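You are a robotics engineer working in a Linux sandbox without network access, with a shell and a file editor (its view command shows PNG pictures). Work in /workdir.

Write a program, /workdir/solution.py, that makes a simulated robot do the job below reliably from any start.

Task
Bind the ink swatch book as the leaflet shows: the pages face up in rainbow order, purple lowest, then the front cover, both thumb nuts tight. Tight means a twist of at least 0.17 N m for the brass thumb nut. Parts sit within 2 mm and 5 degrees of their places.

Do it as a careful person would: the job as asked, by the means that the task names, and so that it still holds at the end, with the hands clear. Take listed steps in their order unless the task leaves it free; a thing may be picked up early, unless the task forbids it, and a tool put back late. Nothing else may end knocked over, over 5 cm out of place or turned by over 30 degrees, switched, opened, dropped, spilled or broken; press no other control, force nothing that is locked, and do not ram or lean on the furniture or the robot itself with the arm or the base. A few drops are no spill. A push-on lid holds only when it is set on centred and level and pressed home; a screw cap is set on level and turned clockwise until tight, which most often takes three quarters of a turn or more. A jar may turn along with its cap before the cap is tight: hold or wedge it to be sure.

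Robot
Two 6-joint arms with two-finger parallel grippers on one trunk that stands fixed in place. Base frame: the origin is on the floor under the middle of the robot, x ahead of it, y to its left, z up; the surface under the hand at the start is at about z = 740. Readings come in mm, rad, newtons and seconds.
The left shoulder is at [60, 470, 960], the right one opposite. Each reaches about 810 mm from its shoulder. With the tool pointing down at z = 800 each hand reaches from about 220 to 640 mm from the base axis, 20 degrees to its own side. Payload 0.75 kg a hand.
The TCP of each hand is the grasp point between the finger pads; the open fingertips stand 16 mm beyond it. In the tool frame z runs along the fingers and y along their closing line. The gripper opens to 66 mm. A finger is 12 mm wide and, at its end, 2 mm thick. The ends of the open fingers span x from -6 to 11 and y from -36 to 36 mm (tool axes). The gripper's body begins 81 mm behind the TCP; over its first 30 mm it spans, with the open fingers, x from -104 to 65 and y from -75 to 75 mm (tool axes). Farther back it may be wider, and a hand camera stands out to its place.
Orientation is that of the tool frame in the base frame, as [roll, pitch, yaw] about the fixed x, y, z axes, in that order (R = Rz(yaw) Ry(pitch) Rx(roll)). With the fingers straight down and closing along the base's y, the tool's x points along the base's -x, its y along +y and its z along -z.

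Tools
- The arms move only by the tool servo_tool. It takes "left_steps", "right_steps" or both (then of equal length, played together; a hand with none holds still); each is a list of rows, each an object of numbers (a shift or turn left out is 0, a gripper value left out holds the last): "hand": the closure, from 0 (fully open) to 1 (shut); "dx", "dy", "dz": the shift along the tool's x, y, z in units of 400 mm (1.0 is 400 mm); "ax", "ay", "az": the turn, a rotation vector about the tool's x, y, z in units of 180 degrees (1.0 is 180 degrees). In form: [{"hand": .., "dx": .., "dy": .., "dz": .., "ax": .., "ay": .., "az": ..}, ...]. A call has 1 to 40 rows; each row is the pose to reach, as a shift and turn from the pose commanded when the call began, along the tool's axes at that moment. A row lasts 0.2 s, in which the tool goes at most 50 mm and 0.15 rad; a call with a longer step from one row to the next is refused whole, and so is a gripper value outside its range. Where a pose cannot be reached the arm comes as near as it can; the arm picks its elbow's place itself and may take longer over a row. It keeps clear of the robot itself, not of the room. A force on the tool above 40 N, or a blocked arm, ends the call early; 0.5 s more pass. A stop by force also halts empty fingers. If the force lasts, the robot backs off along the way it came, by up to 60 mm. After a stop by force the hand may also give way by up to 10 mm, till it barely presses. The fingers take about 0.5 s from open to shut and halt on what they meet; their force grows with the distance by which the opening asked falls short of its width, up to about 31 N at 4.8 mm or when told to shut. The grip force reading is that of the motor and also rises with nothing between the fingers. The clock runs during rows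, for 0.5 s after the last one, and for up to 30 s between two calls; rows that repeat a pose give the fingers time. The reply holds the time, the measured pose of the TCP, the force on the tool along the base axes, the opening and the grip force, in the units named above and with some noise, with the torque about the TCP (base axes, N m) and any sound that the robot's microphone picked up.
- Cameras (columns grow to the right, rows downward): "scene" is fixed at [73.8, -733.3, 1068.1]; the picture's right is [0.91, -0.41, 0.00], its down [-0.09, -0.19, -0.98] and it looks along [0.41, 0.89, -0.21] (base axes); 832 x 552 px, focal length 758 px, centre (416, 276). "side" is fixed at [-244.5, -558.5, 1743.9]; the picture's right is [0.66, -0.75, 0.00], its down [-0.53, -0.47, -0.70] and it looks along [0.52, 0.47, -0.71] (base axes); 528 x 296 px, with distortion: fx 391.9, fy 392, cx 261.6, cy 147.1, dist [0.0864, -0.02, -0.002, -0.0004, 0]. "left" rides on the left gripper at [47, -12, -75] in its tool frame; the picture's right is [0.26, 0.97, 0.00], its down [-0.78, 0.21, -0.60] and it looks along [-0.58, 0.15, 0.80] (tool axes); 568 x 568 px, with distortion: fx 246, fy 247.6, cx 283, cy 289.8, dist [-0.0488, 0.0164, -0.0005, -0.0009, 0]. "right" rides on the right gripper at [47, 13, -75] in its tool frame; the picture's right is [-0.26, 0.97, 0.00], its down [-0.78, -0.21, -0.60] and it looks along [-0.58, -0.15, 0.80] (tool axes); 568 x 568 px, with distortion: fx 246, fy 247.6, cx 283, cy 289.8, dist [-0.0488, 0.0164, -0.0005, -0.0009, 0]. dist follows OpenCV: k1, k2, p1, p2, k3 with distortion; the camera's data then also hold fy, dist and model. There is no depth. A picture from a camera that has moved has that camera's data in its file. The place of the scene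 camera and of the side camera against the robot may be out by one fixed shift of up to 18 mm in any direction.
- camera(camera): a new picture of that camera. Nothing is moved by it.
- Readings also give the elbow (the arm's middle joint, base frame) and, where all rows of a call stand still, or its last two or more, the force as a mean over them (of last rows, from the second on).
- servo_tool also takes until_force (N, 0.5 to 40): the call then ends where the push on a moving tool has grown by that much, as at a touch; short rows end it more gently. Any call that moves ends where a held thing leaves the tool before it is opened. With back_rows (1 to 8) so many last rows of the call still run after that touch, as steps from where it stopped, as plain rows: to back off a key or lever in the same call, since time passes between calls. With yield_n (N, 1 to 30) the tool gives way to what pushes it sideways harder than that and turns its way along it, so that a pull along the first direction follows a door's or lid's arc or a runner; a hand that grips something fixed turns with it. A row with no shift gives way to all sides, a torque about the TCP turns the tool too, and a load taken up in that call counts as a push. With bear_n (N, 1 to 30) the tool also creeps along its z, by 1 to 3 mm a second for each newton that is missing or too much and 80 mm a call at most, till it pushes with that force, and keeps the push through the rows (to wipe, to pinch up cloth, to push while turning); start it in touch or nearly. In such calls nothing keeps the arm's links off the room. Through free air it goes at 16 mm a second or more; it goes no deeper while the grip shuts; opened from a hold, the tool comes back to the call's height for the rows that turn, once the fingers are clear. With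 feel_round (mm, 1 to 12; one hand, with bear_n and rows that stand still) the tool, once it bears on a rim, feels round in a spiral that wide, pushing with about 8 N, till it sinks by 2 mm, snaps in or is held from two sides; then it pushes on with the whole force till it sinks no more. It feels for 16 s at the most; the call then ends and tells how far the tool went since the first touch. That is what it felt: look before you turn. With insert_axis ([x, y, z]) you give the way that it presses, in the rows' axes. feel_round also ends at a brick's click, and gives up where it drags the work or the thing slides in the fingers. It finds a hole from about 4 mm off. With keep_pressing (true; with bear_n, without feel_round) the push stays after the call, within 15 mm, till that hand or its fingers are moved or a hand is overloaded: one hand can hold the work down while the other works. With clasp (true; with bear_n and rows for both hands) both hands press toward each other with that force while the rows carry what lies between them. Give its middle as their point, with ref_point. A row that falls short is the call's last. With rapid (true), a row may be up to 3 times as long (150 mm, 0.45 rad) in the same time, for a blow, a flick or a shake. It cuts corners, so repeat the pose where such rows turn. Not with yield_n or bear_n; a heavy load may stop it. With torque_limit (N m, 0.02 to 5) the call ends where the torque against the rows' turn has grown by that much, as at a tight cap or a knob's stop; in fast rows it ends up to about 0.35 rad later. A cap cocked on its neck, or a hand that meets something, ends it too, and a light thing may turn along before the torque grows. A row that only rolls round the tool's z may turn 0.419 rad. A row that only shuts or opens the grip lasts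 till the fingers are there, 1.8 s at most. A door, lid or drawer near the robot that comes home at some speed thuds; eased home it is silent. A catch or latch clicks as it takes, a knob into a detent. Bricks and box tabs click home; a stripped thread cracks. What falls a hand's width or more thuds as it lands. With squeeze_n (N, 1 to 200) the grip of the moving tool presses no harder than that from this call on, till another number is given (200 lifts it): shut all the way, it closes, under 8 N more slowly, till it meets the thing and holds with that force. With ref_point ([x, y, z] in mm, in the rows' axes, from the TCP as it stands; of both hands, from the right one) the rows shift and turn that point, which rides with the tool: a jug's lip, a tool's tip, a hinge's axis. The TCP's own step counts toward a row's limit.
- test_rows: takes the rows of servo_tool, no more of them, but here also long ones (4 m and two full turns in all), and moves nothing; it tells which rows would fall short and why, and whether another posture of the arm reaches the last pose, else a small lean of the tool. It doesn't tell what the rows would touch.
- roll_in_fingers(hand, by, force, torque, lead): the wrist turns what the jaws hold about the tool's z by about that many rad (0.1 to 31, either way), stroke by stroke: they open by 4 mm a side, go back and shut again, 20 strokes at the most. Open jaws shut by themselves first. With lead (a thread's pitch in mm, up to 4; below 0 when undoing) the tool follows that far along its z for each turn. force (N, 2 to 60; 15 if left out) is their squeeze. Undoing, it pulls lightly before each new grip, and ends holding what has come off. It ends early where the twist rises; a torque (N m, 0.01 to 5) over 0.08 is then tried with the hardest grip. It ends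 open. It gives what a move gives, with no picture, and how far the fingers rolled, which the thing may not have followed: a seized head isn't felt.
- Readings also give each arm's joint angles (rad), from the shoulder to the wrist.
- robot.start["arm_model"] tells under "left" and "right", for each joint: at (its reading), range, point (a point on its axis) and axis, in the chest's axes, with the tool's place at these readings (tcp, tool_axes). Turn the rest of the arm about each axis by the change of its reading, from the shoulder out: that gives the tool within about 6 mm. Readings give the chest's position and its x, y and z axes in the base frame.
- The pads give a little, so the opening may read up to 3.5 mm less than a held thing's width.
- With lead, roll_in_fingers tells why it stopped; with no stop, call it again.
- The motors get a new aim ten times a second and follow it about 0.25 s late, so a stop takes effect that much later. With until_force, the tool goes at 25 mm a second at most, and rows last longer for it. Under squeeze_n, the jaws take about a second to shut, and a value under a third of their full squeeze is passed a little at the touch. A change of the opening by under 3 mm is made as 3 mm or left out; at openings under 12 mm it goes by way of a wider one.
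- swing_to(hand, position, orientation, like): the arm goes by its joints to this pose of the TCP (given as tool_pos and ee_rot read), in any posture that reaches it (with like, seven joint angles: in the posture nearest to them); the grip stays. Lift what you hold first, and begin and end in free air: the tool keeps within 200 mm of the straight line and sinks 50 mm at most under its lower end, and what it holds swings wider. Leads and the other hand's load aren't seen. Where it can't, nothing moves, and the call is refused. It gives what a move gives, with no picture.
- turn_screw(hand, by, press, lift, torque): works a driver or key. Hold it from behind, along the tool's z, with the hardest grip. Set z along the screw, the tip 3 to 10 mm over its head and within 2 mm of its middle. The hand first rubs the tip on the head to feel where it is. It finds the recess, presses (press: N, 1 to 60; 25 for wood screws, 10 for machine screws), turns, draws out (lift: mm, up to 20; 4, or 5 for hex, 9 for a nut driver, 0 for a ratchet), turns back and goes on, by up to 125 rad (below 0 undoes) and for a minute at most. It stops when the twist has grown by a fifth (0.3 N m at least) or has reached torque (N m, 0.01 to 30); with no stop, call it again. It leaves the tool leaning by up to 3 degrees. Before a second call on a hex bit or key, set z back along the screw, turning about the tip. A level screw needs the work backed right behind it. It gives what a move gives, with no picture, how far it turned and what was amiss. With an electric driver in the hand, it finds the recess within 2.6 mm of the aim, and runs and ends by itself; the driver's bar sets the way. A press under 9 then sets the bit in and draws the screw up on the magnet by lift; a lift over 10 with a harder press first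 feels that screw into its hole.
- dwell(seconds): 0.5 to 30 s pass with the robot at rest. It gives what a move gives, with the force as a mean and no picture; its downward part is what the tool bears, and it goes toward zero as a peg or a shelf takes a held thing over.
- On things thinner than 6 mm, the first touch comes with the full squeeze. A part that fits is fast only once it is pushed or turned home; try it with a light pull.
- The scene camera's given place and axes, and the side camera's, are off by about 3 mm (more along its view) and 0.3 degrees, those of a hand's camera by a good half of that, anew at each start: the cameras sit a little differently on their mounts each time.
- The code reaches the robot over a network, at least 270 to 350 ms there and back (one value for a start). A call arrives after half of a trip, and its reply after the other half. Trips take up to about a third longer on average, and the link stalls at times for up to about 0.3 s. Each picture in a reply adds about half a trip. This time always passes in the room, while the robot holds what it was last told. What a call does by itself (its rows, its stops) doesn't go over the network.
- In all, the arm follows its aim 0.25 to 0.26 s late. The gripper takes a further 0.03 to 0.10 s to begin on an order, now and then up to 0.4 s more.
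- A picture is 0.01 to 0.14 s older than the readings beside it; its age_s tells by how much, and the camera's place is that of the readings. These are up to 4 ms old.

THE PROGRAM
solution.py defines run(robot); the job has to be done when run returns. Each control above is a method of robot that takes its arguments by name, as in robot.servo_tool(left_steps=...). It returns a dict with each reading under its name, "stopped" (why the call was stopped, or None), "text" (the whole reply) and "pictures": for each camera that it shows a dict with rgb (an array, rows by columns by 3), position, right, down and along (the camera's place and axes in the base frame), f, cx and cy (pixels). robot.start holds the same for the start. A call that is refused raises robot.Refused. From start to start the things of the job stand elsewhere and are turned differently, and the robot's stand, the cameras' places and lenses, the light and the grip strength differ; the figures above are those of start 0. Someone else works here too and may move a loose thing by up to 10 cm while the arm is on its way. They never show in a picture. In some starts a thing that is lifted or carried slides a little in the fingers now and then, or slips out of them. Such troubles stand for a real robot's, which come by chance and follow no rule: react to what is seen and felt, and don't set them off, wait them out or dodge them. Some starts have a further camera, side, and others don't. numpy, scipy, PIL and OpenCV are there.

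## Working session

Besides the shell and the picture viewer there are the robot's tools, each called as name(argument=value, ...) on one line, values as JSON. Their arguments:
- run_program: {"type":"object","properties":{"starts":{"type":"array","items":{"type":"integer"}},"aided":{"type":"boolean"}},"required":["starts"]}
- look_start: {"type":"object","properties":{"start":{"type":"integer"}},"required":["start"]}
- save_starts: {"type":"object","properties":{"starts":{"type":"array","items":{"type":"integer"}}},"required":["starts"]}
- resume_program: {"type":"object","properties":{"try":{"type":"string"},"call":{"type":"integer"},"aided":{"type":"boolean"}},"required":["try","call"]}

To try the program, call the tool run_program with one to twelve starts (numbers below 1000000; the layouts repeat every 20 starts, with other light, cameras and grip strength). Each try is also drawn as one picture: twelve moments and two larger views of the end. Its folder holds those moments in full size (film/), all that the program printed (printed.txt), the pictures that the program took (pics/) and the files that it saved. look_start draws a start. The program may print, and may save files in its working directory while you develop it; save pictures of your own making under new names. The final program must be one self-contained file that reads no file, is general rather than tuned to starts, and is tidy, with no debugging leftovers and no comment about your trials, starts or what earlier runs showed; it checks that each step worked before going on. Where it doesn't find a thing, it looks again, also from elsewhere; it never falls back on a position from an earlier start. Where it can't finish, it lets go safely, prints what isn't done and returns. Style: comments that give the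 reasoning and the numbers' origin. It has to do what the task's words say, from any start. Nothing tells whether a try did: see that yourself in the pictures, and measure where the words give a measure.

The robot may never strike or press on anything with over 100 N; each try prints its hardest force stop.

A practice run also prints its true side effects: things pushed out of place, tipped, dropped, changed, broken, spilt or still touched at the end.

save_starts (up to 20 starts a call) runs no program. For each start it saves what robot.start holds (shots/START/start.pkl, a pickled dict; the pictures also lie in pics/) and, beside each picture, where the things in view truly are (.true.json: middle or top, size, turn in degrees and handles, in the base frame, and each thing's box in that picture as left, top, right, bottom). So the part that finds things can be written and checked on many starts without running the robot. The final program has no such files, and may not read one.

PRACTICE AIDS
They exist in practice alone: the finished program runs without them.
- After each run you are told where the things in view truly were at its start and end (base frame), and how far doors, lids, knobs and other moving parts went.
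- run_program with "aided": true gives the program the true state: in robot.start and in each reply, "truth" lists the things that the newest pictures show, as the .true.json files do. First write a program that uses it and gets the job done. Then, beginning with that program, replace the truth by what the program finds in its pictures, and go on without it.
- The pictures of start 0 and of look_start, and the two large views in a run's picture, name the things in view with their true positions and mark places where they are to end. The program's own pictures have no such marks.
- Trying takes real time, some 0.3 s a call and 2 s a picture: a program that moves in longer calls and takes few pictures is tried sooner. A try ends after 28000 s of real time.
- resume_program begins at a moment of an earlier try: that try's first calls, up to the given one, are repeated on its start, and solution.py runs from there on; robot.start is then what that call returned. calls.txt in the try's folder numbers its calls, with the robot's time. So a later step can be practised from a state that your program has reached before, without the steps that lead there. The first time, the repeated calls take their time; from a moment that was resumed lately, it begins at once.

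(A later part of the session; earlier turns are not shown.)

```bash
cd /workdir && ls && ls dev tmp runs && cat build.sh && wc -l dev/*.py && cat dev/a_vision.py
```

```text
__pycache__
build.sh
dev
pics
runs
shots
solution.py
start0
tmp
dev:
a_vision.py
b_arm.py
c_job.py
core.py
det.py
e1.py
e2.py
e3.py
e4.py
e5.py
geo.py
kin.py
lib0.py
truthfit.py
vis.py
x1.py
xp.py
z_debug.py

runs:
002_start0
003_start1
004_start2
005_start1
006_start1
007_start1
008_start1
009_start1
009_start7

tmp:
a.png
an3.py
an5.py
an6.py
b.png
c.png
c.py
clean.py
cols.pkl
crop.py
d.py
f_left-1.png
f_left1.png
f_right-1.png
f_right1.png
fing.py
fing2.py
k1.py
loc.pkl
loc2.pkl
m0.png
m10.png
m4.png
mont.py
pics.py
reach.py
sheet_left.png
sheet_right.png
sheet_scene.png
summ.py
survey1.pkl
t_det.py
t_f.py
t_map.py
t_v.py
#!/bin/bash
cd /workdir
cat dev/a_vision.py dev/b_arm.py dev/c_job.py > tmp/clean.py
if [ "$1" = final ]; then cp tmp/clean.py solution.py; else cat tmp/clean.py dev/z_debug.py $1 > solution.py; fi
python3 -m py_compile solution.py && wc -l solution.py
  464 dev/a_vision.py
  274 dev/b_arm.py
  400 dev/c_job.py
  184 dev/core.py
   46 dev/det.py
   22 dev/e1.py
   16 dev/e2.py
   21 dev/e3.py
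   36 dev/e4.py
   40 dev/e5.py
   29 dev/geo.py
   22 dev/kin.py
   39 dev/lib0.py
   28 dev/truthfit.py
   95 dev/vis.py
    5 dev/x1.py
   19 dev/xp.py
   80 dev/z_debug.py
 1820 total
"""Bind the ink swatch book: thread six pages and the cover on the posts, then screw on both nuts.

The hand cameras do all the measuring. Edge models of the parts are fitted to their pictures, and
the same fits calibrate the arms, whose readings are some degrees and millimetres off.
Units are mm, rad, N and N m; a pose is a 4 x 4 matrix.
"""
from itertools import product

import cv2
import numpy as np
from scipy.spatial.transform import Rotation

# ------------------------------------------------------------------------------------- the parts
# Sizes are measured from close pictures of the parts. Each frame lies in the middle of the part's
# top face, z up; for pages and book, x points to the bound edge and y runs along it.
ORDER = ('purple', 'blue', 'green', 'yellow', 'orange', 'red', 'cover')  # bottom to top
TAB = dict(zip(ORDER, (-52.5, -31.5, -10.5, 10.5, 31.5, 52.5, None)))    # y of the 18 x 8 index tab
TINT = dict(zip(ORDER, ((.48, .31, .61), (.25, .38, .65), (.42, .53, .27), (.94, .78, .24),
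                        (.89, .50, .19), (.73, .25, .23), (.61, .48, .34))))  # RGB over label white
HALF_X, HALF_Y, THICK = 24., 63., 3.
HOLES = np.array([(14., 40., 0.), (14., -40., 0.)])
HOLE_R, POST_R, POST_H = 3.6, 2.8, 34.
LABEL = (-20.2, 4., -50., 50.)
NUT_R, NUT_H, NUT_GRIP_H, BORE_R = 12.3, 14., 9., 3.
PAGE_TOP, BOOK_TOP = 13., 15.  # over the board: a page on its rest, the back cover in its cradle
BOARD_Z = 750.                 # a 10 mm board on the 740 mm table; a first guess only
UP = np.array([0., 0., 1.])
DEG = np.pi / 180


# -------------------------------------------------------------------------------------- geometry
def pose(p=(0, 0, 0), R=np.eye(3)):
    T = np.eye(4)
    T[:3, :3], T[:3, 3] = R, p
    return T


def rot(v):
    return cv2.Rodrigues(np.array(v, float))[0]


def rotvec(T):
    return Rotation.from_matrix(T[:3, :3]).as_rotvec()


def axes(x, y, z):
    """The rotation nearest to three rounded axes."""
    return Rotation.from_matrix(np.array([x, y, z]).T).as_matrix()


def inv(T):
    return pose(-T[:3, :3].T @ T[:3, 3], T[:3, :3].T)


def apply(T, P):
    return np.asarray(P, float) @ T[:3, :3].T + T[:3, 3]


def twist(v):
    return pose(v[:3], rot(v[3:]))


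def turn_about(point, v):
    R = rot(v)
    return pose(point - R @ point, R)


def gap(A, B):
    """The shift and turn, in base axes, from pose B to pose A."""
    return np.r_[(A - B)[:3, 3], rotvec(A[:3, :3] @ B[:3, :3].T)]


def norm(v):
    return np.linalg.norm(v, axis=-1)


def unit(v):
    return np.asarray(v, float) / (norm(v)[..., None] + 1e-12)


def raised(T, dz):
    return pose(UP * dz) @ T


def flat(p, yaw=0.):
    return pose(p, rot(UP * yaw))


def yaw_of(T):
    return np.arctan2(T[1, 0], T[0, 0])


def tilt_of(T):
    return np.arccos(np.clip(T[2, 2], -1, 1))


# -------------------------------------------------------------------------------------- pictures
class Picture:
    def __init__(self, shot):
        # A slight blur takes out the grain without moving edges.
        self.img = cv2.GaussianBlur(np.asarray(shot['rgb'], np.float32), (0, 0), 0.6)
        self.f = np.array([shot['f'], shot.get('fy', shot['f'])])
        self.c = np.array([shot['cx'], shot['cy']])
        self.dist = np.array(shot.get('dist', np.zeros(5)), float)
        self.given = pose(shot['position'], axes(shot['right'], shot['down'], shot['along']))
        self.free = np.ones(self.img.shape[:2], np.float32)  # 0 where the fingers block the view

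    def project(self, P):
        """Pixels of points in the camera's frame; far outside for those it cannot see."""
        ahead = P[..., 2] > 5
        z = np.where(ahead, P[..., 2], 1.)
        x, y = P[..., 0] / z, P[..., 1] / z
        r2 = x * x + y * y
        k1, k2, p1, p2, k3 = self.dist
        g = 1 + r2 * (k1 + r2 * (k2 + r2 * k3))
        uv = np.stack([x * g + 2 * p1 * x * y + p2 * (r2 + 2 * x * x),
                       y * g + 2 * p2 * x * y + p1 * (r2 + 2 * y * y)], -1)
        return np.where((ahead & (r2 < 4))[..., None], uv * self.f + self.c, -1000.)

    def rays(self, uv):
        K = np.array([[self.f[0], 0, self.c[0]], [0, self.f[1], self.c[1]], [0, 0, 1]])
        xy = cv2.undistortPoints(np.array(uv, float).reshape(-1, 1, 2), K, self.dist)[:, 0]
        return np.c_[xy, np.ones(len(xy))]

    def on_plane(self, camera, uv, z):
        """Where the rays through these pixels meet a level plane."""
        d = self.rays(uv) @ camera[:3, :3].T
        return camera[:3, 3] + d * ((z - camera[2, 3]) / np.minimum(d[:, 2:], -1e-3))

    def sample(self, uv, img=None):
        grid = np.asarray(uv, np.float32).reshape(len(uv), -1, 2)
        out = cv2.remap(self.img if img is None else img, grid, None, cv2.INTER_LINEAR)
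        return out[:, 0] if uv.ndim == 2 else out

    def shows(self, uv):
        return self.sample(uv, self.free) > 0.99

    def colours(self, T, P):
        uv = self.project(apply(T, P))
        return self.sample(uv)[self.shows(uv)]

    def mask_fingers(self, mount, opening):
        """Casts every other ray through the two tapered fingers, grown by a millimetre."""
        h, w = self.free.shape
        d = self.rays(np.mgrid[:w:2, :h:2].T) @ mount[:3, :3].T
        hit = np.zeros(len(d), bool)
        for back in np.arange(0., 78., 2.):
            reach = (TIP[2] + 1 - back - mount[2, 3]) / np.maximum(d[:, 2:], 1e-3)
            x, y = (mount[:2, 3] + d[:, :2] * reach).T
            side = np.abs(y) - opening / 2
            hit |= ((np.abs(x - TIP[0]) < TIP_HALF + 0.7 + 0.22 * back)
                    & (side > -0.7) & (side < 3.6 + 0.45 * back))
        hit = (hit | (d[:, 2] < 0.42)).reshape(-1, (w + 1) // 2).astype(np.uint8)
        self.free = 1. - np.float32(cv2.dilate(cv2.resize(hit, (w, h)), np.ones((3, 3))))


# ----------------------------------------------------------------------------------- edge models
# A model has one row per edge point: place, tangent, direction into the part, kind of contrast.
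# RIM is a top edge that only shows where the side face under it is turned away from the camera.
ANY, RIM, WHITE, DARK, BLACK, BRASS = range(6)
TIP, TIP_HALF = np.array([3.35, 0., 16.]), 4.75  # middle and half width of the fingers' ends


def line(a, b, kind, inward=None, step=2.5):
    a, b = np.array(a, float), np.array(b, float)
    length, along = norm(b - a), unit(b - a)
    at = np.linspace(1.5, length - 1.5, max(2, int(length / step)))  # corners are blurred
    rest = np.r_[along, np.cross(UP, along) if inward is None else inward, kind]
    return np.c_[a + at[:, None] * along, np.tile(rest, (len(at), 1))]


def ring(middle, radius, kind, n=16):
    a = np.arange(n) * 2 * np.pi / n
    out = np.c_[np.cos(a), np.sin(a), np.zeros(n)]
    return np.c_[middle + radius * out, np.cross(UP, out), -out, np.full(n, kind)]


def box(x0, x1, y0, y1, kind, step=2.5):
    c = [(x0, y0, 0), (x1, y0, 0), (x1, y1, 0), (x0, y1, 0)]
    return np.vstack([line(c[i - 1], c[i], kind, step=step) for i in range(4)])


def facing(E, eye):
    """Which of these edges have their outside toward the eye."""
    return ((eye - E[:, :3]) * E[:, 6:9]).sum(1) < 0


def finger_edges():
    """The open fingers' outline: ends 66 mm apart, flanks that widen by 0.2 mm per mm."""
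    return np.vstack([edge for s in (-1, 1) for edge in (
        line((-1.4, 33 * s, 16), (8.1, 33 * s, 16), BLACK, (0, 0, -1), 1.2),
        line((-1.4, 33 * s, 16), (-9., 33 * s, -20), BLACK, (1, 0, 0)),
        line((8.1, 35.9 * s, 16), (13.4, 44.5 * s, -8), BLACK, (-1, 0, 0)))])


def page_edges(name='cover'):
    rim = box(-HALF_X, HALF_X, -HALF_Y, HALF_Y, RIM)
    if TAB[name] is not None:
        rim = rim[(rim[:, 0] > 0.1 - HALF_X) | (np.abs(rim[:, 1] - TAB[name]) > 11)]
    return np.vstack([rim, box(*LABEL, WHITE)] + [ring(hole, HOLE_R, DARK) for hole in HOLES])


def post_edges(eye, foot, hole):
    """The flanks and far rim of a post, from the height foot up to its 1 mm chamfer."""
    side = np.cross(UP, unit((eye - hole) * (1, 1, 0)))
    top = ring(hole + UP * (POST_H - 1), POST_R, BRASS)
    return np.vstack([top[~facing(top, eye)]] + [
        line(hole + s * POST_R * side + UP * foot, hole + s * POST_R * side + UP * POST_H, BRASS,
             -s * side, 1.5) for s in (-1, 1)])


def book_edges(eye):
    """The posts, and the four pale cradle corners that lie flush round the bare back cover.

    The cover's own rim is left out: it hardly shows against the shaded board.
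    """
    corner = np.array([(12.4, 63.5), (24.5, 63.5), (24.5, 51.3), (30.3, 51.3), (30.3, 69.2), (12.4, 69.2)])
    edges = [post_edges(eye, 0., hole) for hole in HOLES]
    for sx, sy in product((1, -1), repeat=2):
        c = np.c_[corner * (sx, sy), np.zeros(6)][::sx * sy]
        edges += [line(c[i - 1], c[i], WHITE, step=2.) for i in range(6)]
    return np.vstack(edges)


def nut_edges(eye):
    low = ring(-UP * NUT_GRIP_H, NUT_R, ANY, 36)
    return np.vstack([ring(UP * 0, NUT_R, ANY, 36), ring(UP * 0, BORE_R, ANY, 12), low[facing(low, eye)]])


def blueness(rgb):
    """Under 0.4 for brass, lit or shaded; about 0.6 for the wood and the covers."""
    return rgb[..., 2] / (rgb[..., :2].mean(-1) + 1)


def contrast(outside, inside, kind):
    """The step across an edge, scaled to about grey levels."""
    step = inside - outside
    return np.select([kind == WHITE, kind == DARK, kind == BLACK, kind == BRASS],
                     [1.7 * (inside.min(-1) - outside.min(-1)), -step.sum(-1) / 1.7,
                      outside.max(-1) - inside.max(-1), 150 * (blueness(outside) - blueness(inside))],
                     norm(step))


def find_edges(pic, T, E, reach):
    """Looks up to reach pixels across each model edge for the contrast that belongs there."""
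    uv = pic.project(apply(T, E[:, :3]))
    along = unit(pic.project(apply(T, E[:, :3] + 0.2 * E[:, 3:6])) - uv)
    across = along[:, ::-1] * (-1, 1)
    inward = pic.project(apply(T, E[:, :3] + 0.2 * E[:, 6:9])) - uv
    across *= np.where((inward * across).sum(1) < 0, -1, 1)[:, None]
    at = np.arange(-reach - 1.5, reach + 1.6, 0.5)
    grid = uv[:, None] + at[:, None] * across[:, None]
    profile = sum(pic.sample(grid + k * along[:, None]) for k in (-1, 0, 1)) / 3
    G = contrast(profile[:, :-2], profile[:, 2:], E[:, 9:])
    light = profile.max(2)  # the fingers stay under 105 of 255 in any light
    G *= (E[:, 9:] != BLACK) | (np.c_[light[:, 5:], light[:, -3:]] < 105)
    peaks = G[:, 1:-1] * (G[:, 1:-1] >= G[:, :-2]) * (G[:, 1:-1] > G[:, 2:])
    k = np.argmax(peaks * np.exp(-0.5 * (at[2:-2] / reach) ** 2), 1)
    rows = np.arange(len(E))
    a, b, c = (G[rows, k + i] for i in range(3))
    offset = at[k + 2] + 0.25 * np.clip((a - c) / np.minimum(a - 2 * b + c, -1e-6), -1, 1)
    eye = inv(T)[:3, 3]
    seen = pic.shows(grid[:, [0, len(at) // 2, -1]]).all(1)
    seen &= (E[:, 9] != RIM) | (((eye - E[:, :3]) * E[:, 6:9]).sum(1) > -0.08 * eye[2])
    weight = np.minimum(b / 20, 1) * (seen & (peaks[rows, k] > 5))  # 5 grey levels is just grain
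    return uv + offset[:, None] * across, across, weight, seen


class Fit:
    """The pose T (model to camera) that lays a model's edges on the picture's.

    The search narrows in each round, and far hits count less and less. sigma says how far the
    pose may stray from the guess, along and about the model's axes.
    """
    FREE = (1e3, 1e3, 1e3, .15, .15, 1.)

    def __init__(self, pic, guess, E, reaches=(7, 5, 3, 2, 2), sigma=FREE):
        T, prior = guess, np.diag(np.array(sigma) ** -2.)

        def miss(T):
            return ((hit - pic.project(apply(T, E[:, :3]))) * across).sum(1)

        for reach in reaches:
            hit, across, weight, seen = find_edges(pic, T, E, reach)
            for _ in range(3):
                r = miss(T)
                J = np.stack([(r - miss(T @ twist(e))) / e.sum()
                              for e in np.diag([.01] * 3 + [1e-4] * 3)], 1)
                w = 4 * weight / (1 + (4 * r / reach) ** 2) ** 2  # a clear edge is good to 0.5 px
                w *= np.abs(J).max(1) < 1e5
                back = inv(T) @ guess
                H = J.T @ (J * w[:, None]) + prior
                T = T @ twist(np.linalg.solve(H, J.T @ (w * r) + prior @ np.r_[back[:3, 3], rotvec(back)]))
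        self.T, self.cov = T, np.linalg.inv(H)
        self.matched = (weight > 0) & (np.abs(miss(T)) < 0.8)
        self.seen = seen.sum()
        self.share = self.matched.sum() / max(self.seen, 1)


def sweep(pic, T, E, shifts, width):
    """How well a model fits at each of many shifts, by the contrast width mm to either side."""
    uv = [pic.project(apply(T, shifts[:, None] + E[:, :3] + s * width * E[:, 6:9])) for s in (-1, 1)]
    score = np.clip(contrast(pic.sample(uv[0]), pic.sample(uv[1]), E[:, 9]) / 25, -1, 1)
    return (score * pic.shows(uv[0]) * pic.shows(uv[1])).mean(1)


def lattice(*ranges):
    return np.array(list(product(*ranges)), float)


# ----------------------------------------------------------------------------- finding the parts
MARGIN = np.r_[lattice((-14, -4, 6), (-56.5, 56.5), [0]), lattice([14], range(-28, 29, 14), [0])]


def blobs(mask, smallest):
    contours, tree = cv2.findContours(np.uint8(mask), cv2.RETR_CCOMP, cv2.CHAIN_APPROX_SIMPLE)
    return [cv2.convexHull(c)[:, 0].astype(np.float32) for i, c in enumerate(contours)
            if tree[0, i, 3] < 0 and cv2.contourArea(c) > smallest]


def corners(hull):
    """Drops a hull's least corners until four are left; None unless they keep most of its area."""
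    P = hull
    while len(P) > 4:
        a, b = np.roll(P, 1, 0) - P, np.roll(P, -1, 0) - P
        P = np.delete(P, np.argmin(np.abs(a[:, 0] * b[:, 1] - a[:, 1] * b[:, 0])), 0)
    return P if len(P) == 4 and cv2.contourArea(P) > 0.85 * cv2.contourArea(hull) else None


def label_guesses(pic, camera, level):
    """Page poses from white 24 x 100 patches in a plain margin, best first, for any brightness."""
    white, guesses = pic.img.min(2), []
    for threshold in range(60, 250, 15):
        for quad in map(corners, blobs(white > threshold, 100)):
            if quad is None:
                continue
            P = pic.on_plane(camera, quad, level)
            sides = np.roll(P, -1, 0) - P
            short, long = sorted([(sides[0] - sides[2]) / 2, (sides[1] - sides[3]) / 2], key=norm)
            aspect = norm(long) / max(norm(short), 1)
            if not (70 < norm(long) < 150 and 2.8 < aspect < 6.2):
                continue
            middle = camera[:3, 3] + (P.mean(0) - camera[:3, 3]) * 100 / norm(long)
            for s in (1, -1):  # the wide margin tells which way round the page lies
                T = inv(camera) @ flat(middle, np.arctan2(-s * long[0], s * long[1])) @ pose((8.1, 0, 0))
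                margin = pic.sample(pic.project(apply(T, MARGIN)))
                spread = np.median(np.abs(margin[6:] - np.median(margin[:6], 0)).max(1))
                if spread < 35 and np.median(margin.min(1)) < threshold:
                    guesses.append((spread + 10 * abs(aspect - 4.13), T))
    return [T for _, T in sorted(guesses, key=lambda g: g[0])]


def label_white(pic, T):
    c = pic.colours(T, lattice((-17, -8, 1), range(-46, 47, 4), [0]))
    return np.median(c[c.min(1) >= np.percentile(c.min(1), 70)], 0)  # skips the printed leaves


def page_name(pic, fit):
    """Names a well fitted page by its margin's colour; shade matters less than hue."""
    margin = pic.colours(fit.T, MARGIN)
    if fit.share < 0.7 or fit.seen < 100 or len(margin) < 3:
        return None
    error = np.log((np.median(margin, 0) + 1) / label_white(pic, fit.T) / list(TINT.values()))
    error = norm(error - 0.5 * error.mean(1, keepdims=True))
    return ORDER[np.argmin(error)] if error.min() < 0.45 else None


def find_pages(pic, camera, board):
    found, tried = {}, []
    for T in label_guesses(pic, camera, board + PAGE_TOP):
        sight = unit(apply(T, (-8, 0, 0)))
        if (any(norm(sight - unit(apply(f.T, (-8, 0, 0)))) < 0.03 for f in found.values())
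                or sum(norm(sight - s) < 0.02 and T[:3, 0] @ x > 0 for s, x in tried) > 1):
            continue
        tried.append((sight, T[:3, 0]))
        fit = Fit(pic, T, page_edges())
        name = page_name(pic, fit)
        if name is None or abs((camera @ fit.T)[2, 3] - board - 20) > 50:
            continue
        # The leaflet's drawings fit the model too, but they lie on white paper.
        around = pic.colours(fit.T, box(-36, 36, -75, 75, ANY, 6)[:, :3]) / label_white(pic, fit.T)
        if np.mean(around.min(1) > 0.85) < 0.2 and (name not in found or fit.share > found[name].share):
            found[name] = fit
    return found


def track_page(pic, guess, name):
    """Fits a page that should be within about 8 mm of a guess; None if it is not."""
    E = page_edges(name)
    for wide in (False, True):
        if wide:
            shifts = lattice(range(-6, 7, 2), range(-12, 13, 2), range(-6, 7, 3))
            guess = guess @ pose(shifts[np.argmax(sweep(pic, guess, E[::2], shifts, 1.3))])
        fit = Fit(pic, guess, E, (12, 8, 5, 3, 2, 2))
        if page_name(pic, fit) == name:
            return fit
    return None


def track_held_page(pic, guess, name):
    """As track_page, for a page that may also have tipped about the fingers' closing line."""
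    for tip in (0, 8, -8, 16, -16, 26, -26):
        fit = track_page(pic, guess @ pose(R=rot((tip * DEG, 0, 0))), name)
        if fit:
            return fit
    return None


def track_book(pic, guess):
    E = book_edges(inv(guess)[:3, 3])
    shifts = lattice(np.arange(-6, 7, 1.5), np.arange(-6, 7, 1.5), range(-6, 7, 3))
    guess = guess @ pose(shifts[np.argmax(sweep(pic, guess, E, shifts, 1.3))])
    fit = Fit(pic, guess, E, (4, 3, 2, 2), (1e3, 1e3, 5., .01, .01, 1.))
    return fit if fit.share > 0.65 and fit.seen > 130 else None


def find_book(pic, camera, board, middle):
    """Sweeps an upright post over the board, then fits the book to pairs of them 80 mm apart."""
    spots = lattice(range(-150, 151, 2), range(-150, 151, 2), [0])
    origin = inv(camera) @ pose((*middle, board + BOOK_TOP))
    eye = inv(origin)[:3, 3]
    side = 6 * np.cross(UP, unit((eye - spots) * (1, 1, 0)))[:, None]
    axis = spots[:, None] + np.outer(np.linspace(2, POST_H - 2, 7), UP)
    blue = np.where(pic.free > 0, blueness(pic.img), 0)
    left, post, right = (pic.sample(pic.project(apply(origin, axis + s * side)), blue) for s in (-1, 0, 1))
    score = (np.clip(np.minimum(left, right) - post, 0, 0.3) * (post > 0)).mean(1)
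    posts = []
    while len(posts) < 6 and score.max() > 0.08:
        posts.append(spots[score.argmax()])
        score[norm(spots - posts[-1]) < 12] = 0
    fits = []
    for a, b in product(posts, repeat=2):
        if abs(norm(a - b) - 80) < 12:
            guess = flat((a + b) / 2, np.arctan2(b[0] - a[0], a[1] - b[1])) @ pose((-HOLES[0, 0], 0, 0))
            fits.append(track_book(pic, origin @ guess))
    return max(filter(None, fits), key=lambda f: f.share, default=None)


def track_nut(pic, guess, span=6., depth=4.):
    """Fits an upright nut within span mm sideways and depth mm in height of a guess."""
    E = nut_edges(inv(guess)[:3, 3])
    side = np.arange(-span, span + .1, 0.75)
    shifts = lattice(side, side, np.linspace(-depth, depth, 5))
    guess = guess @ pose(shifts[np.argmax(sweep(pic, guess, E, shifts, 0.8))])
    fit = Fit(pic, guess, E, (3, 2.5, 2, 2), (5., 5., depth, .02, .02, .001))
    top = pic.colours(fit.T, ring(UP * 0, 8., ANY)[:, :3])
    brass = len(top) > 4 and np.median(blueness(top)) < 0.5
    return fit if brass and fit.share > 0.65 and fit.seen > 30 else None


def find_nuts(pic, camera, board):
    """Brass reflects hardly any blue: fits a nut to each such patch of about its size."""
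    blue, found, tried = blueness(pic.img), [], []
    for threshold in np.arange(0.2, 0.55, 0.08):
        for hull in blobs(blue < threshold, 80):
            P = pic.on_plane(camera, hull, board + NUT_H - 3)
            (x, y), size, _ = cv2.minAreaRect(np.float32(P[:, :2]))
            spot = np.array([x, y, board + NUT_H])
            if 19 < min(size) and max(size) < 42 and all(norm(spot - s) > 4 for s in tried):
                tried.append(spot)
                fit = track_nut(pic, inv(camera) @ pose(spot), depth=2.)
                if fit and all(norm((fit.T - f.T)[:3, 3]) > 15 for f in found):
                    found.append(fit)
    return found
```

```bash
cd /workdir && cat dev/b_arm.py
```

```text
# -------------------------------------------------------------------------------------- the arms
JOINTS = [0, 1, 3, 4, 5, 6]         # the third of the seven angles read is a dummy
WRIST = np.array([0., 0., -199.7])  # where the three wrist axes meet in the arm model
REACH = 599.                        # shoulder to wrist; the arm is stretched straight at 606
OPENING = 66.
# The command a joint swallows when it reverses: twice its friction over its stiffness, rounded up.
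# The shoulder's is 0.045, some 25 mm at the tool, and is taken up by backing off by BACK_OFF.
PLAY = np.array([.010, 0., .025, .018, .018, .018])
BACK_OFF = 36.


class Trouble(Exception):
    """A step has failed."""


def jacobian(lines, point):
    """How a point moves and turns with turns about lines, each given as direction and place."""
    return np.c_[np.cross(lines[:, 0], point - lines[:, 1]), lines[:, 0]].T


def lowest_tip(T, opening):
    ends = lattice((-TIP_HALF, TIP_HALF), (-opening / 2 - 2, opening / 2 + 2), [0]) + TIP
    return apply(T, ends)[:, 2].min()


class Arm:
    """Moves one arm by its joints. All poses are true ones unless they are called read."""

    def __init__(self, robot, side):
        self.robot, self.side = robot, side
        model = robot.start['arm_model'][side]
        chest = pose(robot.start['chest position'], axes(*robot.start['chest axes']))
        self.q0, self.range = np.array(model['at'])[JOINTS], np.array(model['range'])[JOINTS]
        self.T0 = chest @ pose(model['tcp'], axes(*model['tool_axes']))
        self.points = apply(chest, np.array(model['point'])[JOINTS])
        self.axes = unit(np.array(model['axis'])[JOINTS] @ chest[:3, :3].T)
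        # The model is rounded; the last joint has to be a pure roll about the tool's z.
        self.sense = np.sign(self.axes[5] @ self.T0[:3, 2])
        self.axes[5], self.points[5] = self.sense * self.T0[:3, 2], self.T0[:3, 3]
        # Found by the map: six joint offsets, shift and tilt at the shoulder, turn of the camera.
        self.error = np.zeros(15)
        self.lag = np.zeros(6)  # command less reading, at the end of an approach
        self.take(robot.start)
        self.aim = self.q.copy()
        # The camera sits a few mm off its given place, so it is placed by its view of the fingers.
        self.first = Picture(robot.start['pictures'][side])
        given = inv(self.read) @ self.first.given
        self.fitted_mount = inv(Fit(self.first, inv(given), finger_edges(), (14, 8, 4, 2, 2),
                                    (2.5, 2.5, 3., .003, .003, .003)).T)
        self.first.mask_fingers(self.fitted_mount, self.width)

    # Kinematics
    def chain(self, q):
        """The model's tool pose and the lines of its joints."""
        T, lines = np.eye(4), []
        for axis, point, angle in zip(self.axes, self.points, q - self.q0):
            lines.append((T[:3, :3] @ axis, apply(T, point)))
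            T = T @ turn_about(point, axis * angle)
        return T @ self.T0, np.array(lines)

    def solve(self, T, q):
        """The model's joint angles for a pose, by damped Newton steps from q."""
        scale = np.array([1, 1, 1, 200, 200, 200.])
        for _ in range(80):
            now, lines = self.chain(q)
            miss, J = scale * gap(T, now), scale[:, None] * jacobian(lines, now[:3, 3])
            if norm(miss) < 1e-3:
                break
            step = np.linalg.solve(J.T @ J + np.eye(6), J.T @ miss)
            q = q + step * min(1, 0.25 / np.abs(step).max())
            q[2] = max(q[2], 0.3)  # the elbow must not pass through straight, at 0.2
        return (q + np.pi) % (2 * np.pi) - np.pi

    def base(self):
        return pose(self.error[6:9]) @ turn_about(self.points[1], self.error[9:12])

    def shoulder(self):
        return self.points[1] + self.error[6:9]

    def mount(self):
        return pose(R=rot(self.error[12:])) @ self.fitted_mount

    def tool(self):
        return self.base() @ self.chain(self.q + self.error[:6])[0]

    def camera(self):
        return self.tool() @ self.mount()

    def joints(self, T):
        """The angles that the joints read when the tool is at T."""
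        q = self.solve(inv(self.base()) @ T, self.q + self.error[:6]) - self.error[:6]
        return np.clip(q, *self.range.T)

    def heading(self, point):
        x, y, _ = self.shoulder() - point
        return np.arctan2(y, x)

    def effort(self, T):
        """Rates tool poses: best with the arm bent and the camera on the shoulder's side."""
        back = self.shoulder() - T[..., :3, 3] - T[..., :3, :3] @ WRIST
        square = (unit(back[..., :2]) * unit(T[..., :2, 0])).sum(-1)
        spare = REACH - norm(back)
        return np.where((spare > 1) & (square > -0.9),  # the roll joint ends at 3.05 rad
                        0.2 * (1 - square) + 0.02 * np.maximum(12 - spare, 0), np.inf)

    def leaned(self, T, pivot, axis=None):
        """T, turned about a pivot just far enough toward the shoulder to come within reach."""
        if axis is None:
            axis = unit(np.cross(apply(T, WRIST) - pivot, self.shoulder() - pivot))
        for _ in range(8):
            out = apply(T, WRIST) - self.shoulder()
            rate = unit(out) @ np.cross(axis, apply(T, WRIST) - pivot)
            T = turn_about(pivot, axis * np.clip(min(REACH - norm(out), 0) / rate, -.15, .15)) @ T
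        return T

    # Moving
    def take(self, reply):
        """Keeps a reply's readings; the pose is read more finely than the joint angles."""
        def reading(name):
            return np.array(reply[f'{self.side}_{name}'], float)
        self.read = pose(reading('tool_pos'), Rotation.from_euler('xyz', reading('ee_rot')).as_matrix())
        self.q = self.solve(self.read, reading('joint angles')[JOINTS])
        self.width, self.moment = reading('gripper_width'), reading('moment')

    def rows_to(self, a, b):
        """Joint angles from a to b in steps that a row may take: 50 mm, 0.15 rad, 0.419 of roll."""
        if np.array_equal(a[:5], b[:5]):
            rows = abs(b - a)[5] / 0.4
        else:
            way = [self.chain(q)[0] for q in np.linspace(a, b, 7)]
            steps = np.array([gap(A, B) for A, B in zip(way, way[1:])])
            rows = 6 * max(norm(steps[:, :3]).max() / 42, norm(steps[:, 3:]).max() / 0.13)
        return list(np.linspace(a, b, int(rows) + 2)[1:])

    def play(self, path, opening=None, **options):
        """Commands a path of joint angles; returns why it was stopped, or None."""
        path = [q for a, b in zip([self.aim, *path], path) for q in self.rows_to(a, b)]
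        hand = {} if opening is None else {'hand': 1 - opening / OPENING}
        for first in range(0, len(path), 22):  # less than half a turn in a call
            origin, part = inv(self.chain(self.aim)[0]), path[first:first + 22]
            steps = [origin @ self.chain(q)[0] for q in part]
            rows = [dict(zip(('dx', 'dy', 'dz', 'ax', 'ay', 'az'),
                             np.r_[S[:3, 3] / 400, rotvec(S) / np.pi].round(8).tolist()), **hand)
                    for S in steps]
            reply = self.robot.servo_tool(**{self.side + '_steps': rows}, **options)
            self.take(reply)
            if reply['stopped']:
                self.aim = self.q.copy()  # after a stop the command is the measured pose
                return reply['stopped']
            self.aim = part[-1]
        return None

    def move(self, path):
        """A path through free air: any stop means a touch, or a part lost from the fingers."""
        stopped = self.play(path)
        if stopped:
            raise Trouble(f'the {self.side} arm stopped: {stopped}')

    def approach(self, T, tolerance=np.inf, points=(TIP,), onward=np.zeros(6)):
        """Comes down on T until these points of the tool miss their places by under tolerance.

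        Friction holds each joint off its command, but by the same angle whenever it arrives from
        the same side. So the run is repeated with that lag added. Each joint arrives the way it
        is to go on: as given by onward, or else straight down. It then follows without delay.
        """
        q = self.joints(T)
        tool, lines = self.chain(q)
        back = np.linalg.solve(jacobian(lines, tool[:3, 3]), np.r_[BACK_OFF * UP, 0, 0, 0])
        kick = PLAY * np.where(np.abs(onward) > 0.03, -np.sign(onward), np.sign(back + 0.003))
        for gain in (1., .7, .6, .5, .5):  # later runs differ mostly by chance
            self.move([q + self.lag + back * b + kick * k for b, k in (
                (1, 0), (1, 0), (1, 1), (1, 1), (.75, .45), (.55, .15), (.4, 0), (.25, 0), (.13, 0),
                (.05, 0), (0, 0), (0, 0))])
            self.lag += gain * np.clip(q - self.q, -0.04, 0.04)
            miss = apply(self.tool(), points) - apply(T, points)
            if norm(miss * (1, 1, 0.4)).max() < tolerance:
                break

    def lower(self, depth, **options):
        """Goes on straight down after an approach."""
        step = self.joints(raised(self.tool(), -depth)) - self.q
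        rows = int(abs(depth) / 3) + 2
        return self.play([self.aim + step * f for f in (*np.linspace(0, 1, rows)[1:], 1)], **options)

    def shut(self, squeeze):
        self.play([self.aim] * 2, 0., squeeze_n=squeeze)

    def open(self, opening=OPENING):
        self.play([self.aim], opening)

    def picture(self):
        self.take(self.robot.dwell(seconds=0.5))  # pictures are older than readings: come to rest
        pic = Picture(self.robot.camera(camera=self.side)['pictures'][self.side])
        pic.mask_fingers(self.mount(), self.width)
        return pic


# --------------------------------------------------------------------------------------- the map
class Map:
    """Where the parts lie, solved together with the errors of both arms.

    A part at rest is a level mark: x, y, z and yaw. Seen from several postures, the marks tell
    each arm's joint offsets, and with them the tool's place to a few tenths of a millimetre.
    """
    SPREAD = np.r_[[.05] * 6, [3.] * 3, [.005] * 3, [.003] * 3]  # of Arm.error, from the data sheet
    NOISE = np.diag(np.r_[[.3] * 3, [.003] * 3] ** 2)            # beyond a fit's own, at 120 mm

    def __init__(self, arms):
        self.arms = arms
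        self.marks, self.sightings = [], []
        self.index, self.latest = {}, {}  # by name: the mark in force, and the pose last seen
        self.prior = []
        for arm in arms:  # however the joints are off, the TCP is within about 8 mm of its reading
            J = jacobian(arm.chain(arm.q)[1], arm.read[:3, 3])[:3]
            self.prior.append(np.diag(self.SPREAD ** -2) + np.pad(J.T @ J / 8 ** 2, (0, 9)))

    def mark(self, i):
        return flat(self.marks[i][:3], self.marks[i][3])

    def place(self, name):
        return self.latest[name] if tilt_of(self.latest[name]) > 4 * DEG else self.mark(self.index[name])

    def forget(self, name):
        self.index.pop(name, None)

    def add(self, arm, fits):
        """Enters the fits of one picture. A part off its mark by 3 % of its distance has been moved."""
        entries = {}
        self.sightings.append((arm, arm.q, entries))
        fresh = [name for name in fits if name not in self.index]
        for again in (False, True):
            for name in fresh:
                T = arm.camera() @ fits[name].T
                self.index[name] = len(self.marks)
                self.marks.append(np.r_[T[:3, 3], yaw_of(T)])
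            entries.update({name: (self.index[name], fit) for name, fit in fits.items()})
            for _ in range(8):
                if not fits or (again and not fresh) or self.improve() < 0.1:
                    break
            self.latest.update({name: arm.camera() @ fit.T for name, fit in fits.items()})
            misses = {name: gap(self.latest[name], self.mark(self.index[name])) for name in fits}
            fresh = [name for name, miss in misses.items()
                     if norm(miss * (1, 1, 1, 0, 0, 50)) > 0.03 * norm(fits[name].T[:3, 3])]

    def improve(self):
        """One robust Gauss-Newton step for all unknowns; returns how far it moved the marks."""
        size = 30 + 4 * len(self.marks)
        H, g = np.eye(size) * 1e-9, np.zeros(size)
        for k, arm in enumerate(self.arms):
            own = slice(15 * k, 15 * k + 15)
            H[own, own] += self.prior[k]
            g[own] -= self.prior[k] @ arm.error
        for arm, q, entries in self.sightings:
            tool, lines = arm.chain(q + arm.error[:6])
            lines = np.r_[lines, [(axis, arm.points[1]) for axis in np.eye(3)],
                          [(axis, tool[:3, 3]) for axis in tool[:3, :3].T]]
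            camera = arm.base() @ tool @ arm.mount()
            for i, fit in entries.values():
                seen = camera @ fit.T
                miss, turn = gap(seen, self.mark(i)), np.kron(np.eye(2), seen[:3, :3])
                W = np.linalg.inv(turn @ fit.cov @ turn.T + self.NOISE * (norm(fit.T[:3, 3]) / 120) ** 4)
                W /= 1 + miss @ W @ miss / 12  # wrong fits and moved parts count for little
                J = jacobian(lines, seen[:3, 3])
                J = np.c_[J[:, :6], np.eye(6)[:, :3], J[:, 6:], -np.eye(6)[:, [0, 1, 2, 5]]]
                at = np.r_[15 * self.arms.index(arm) + np.arange(15), 30 + 4 * i + np.arange(4)]
                H[np.ix_(at, at)] += J.T @ W @ J
                g[at] -= J.T @ W @ miss
        step = np.linalg.solve(H, g)
        for arm, change in zip(self.arms, step[:30].reshape(2, 15)):
            arm.error += change
        self.marks = list(self.marks + step[30:].reshape(-1, 4))
        return np.abs(step[30:]).max()
```

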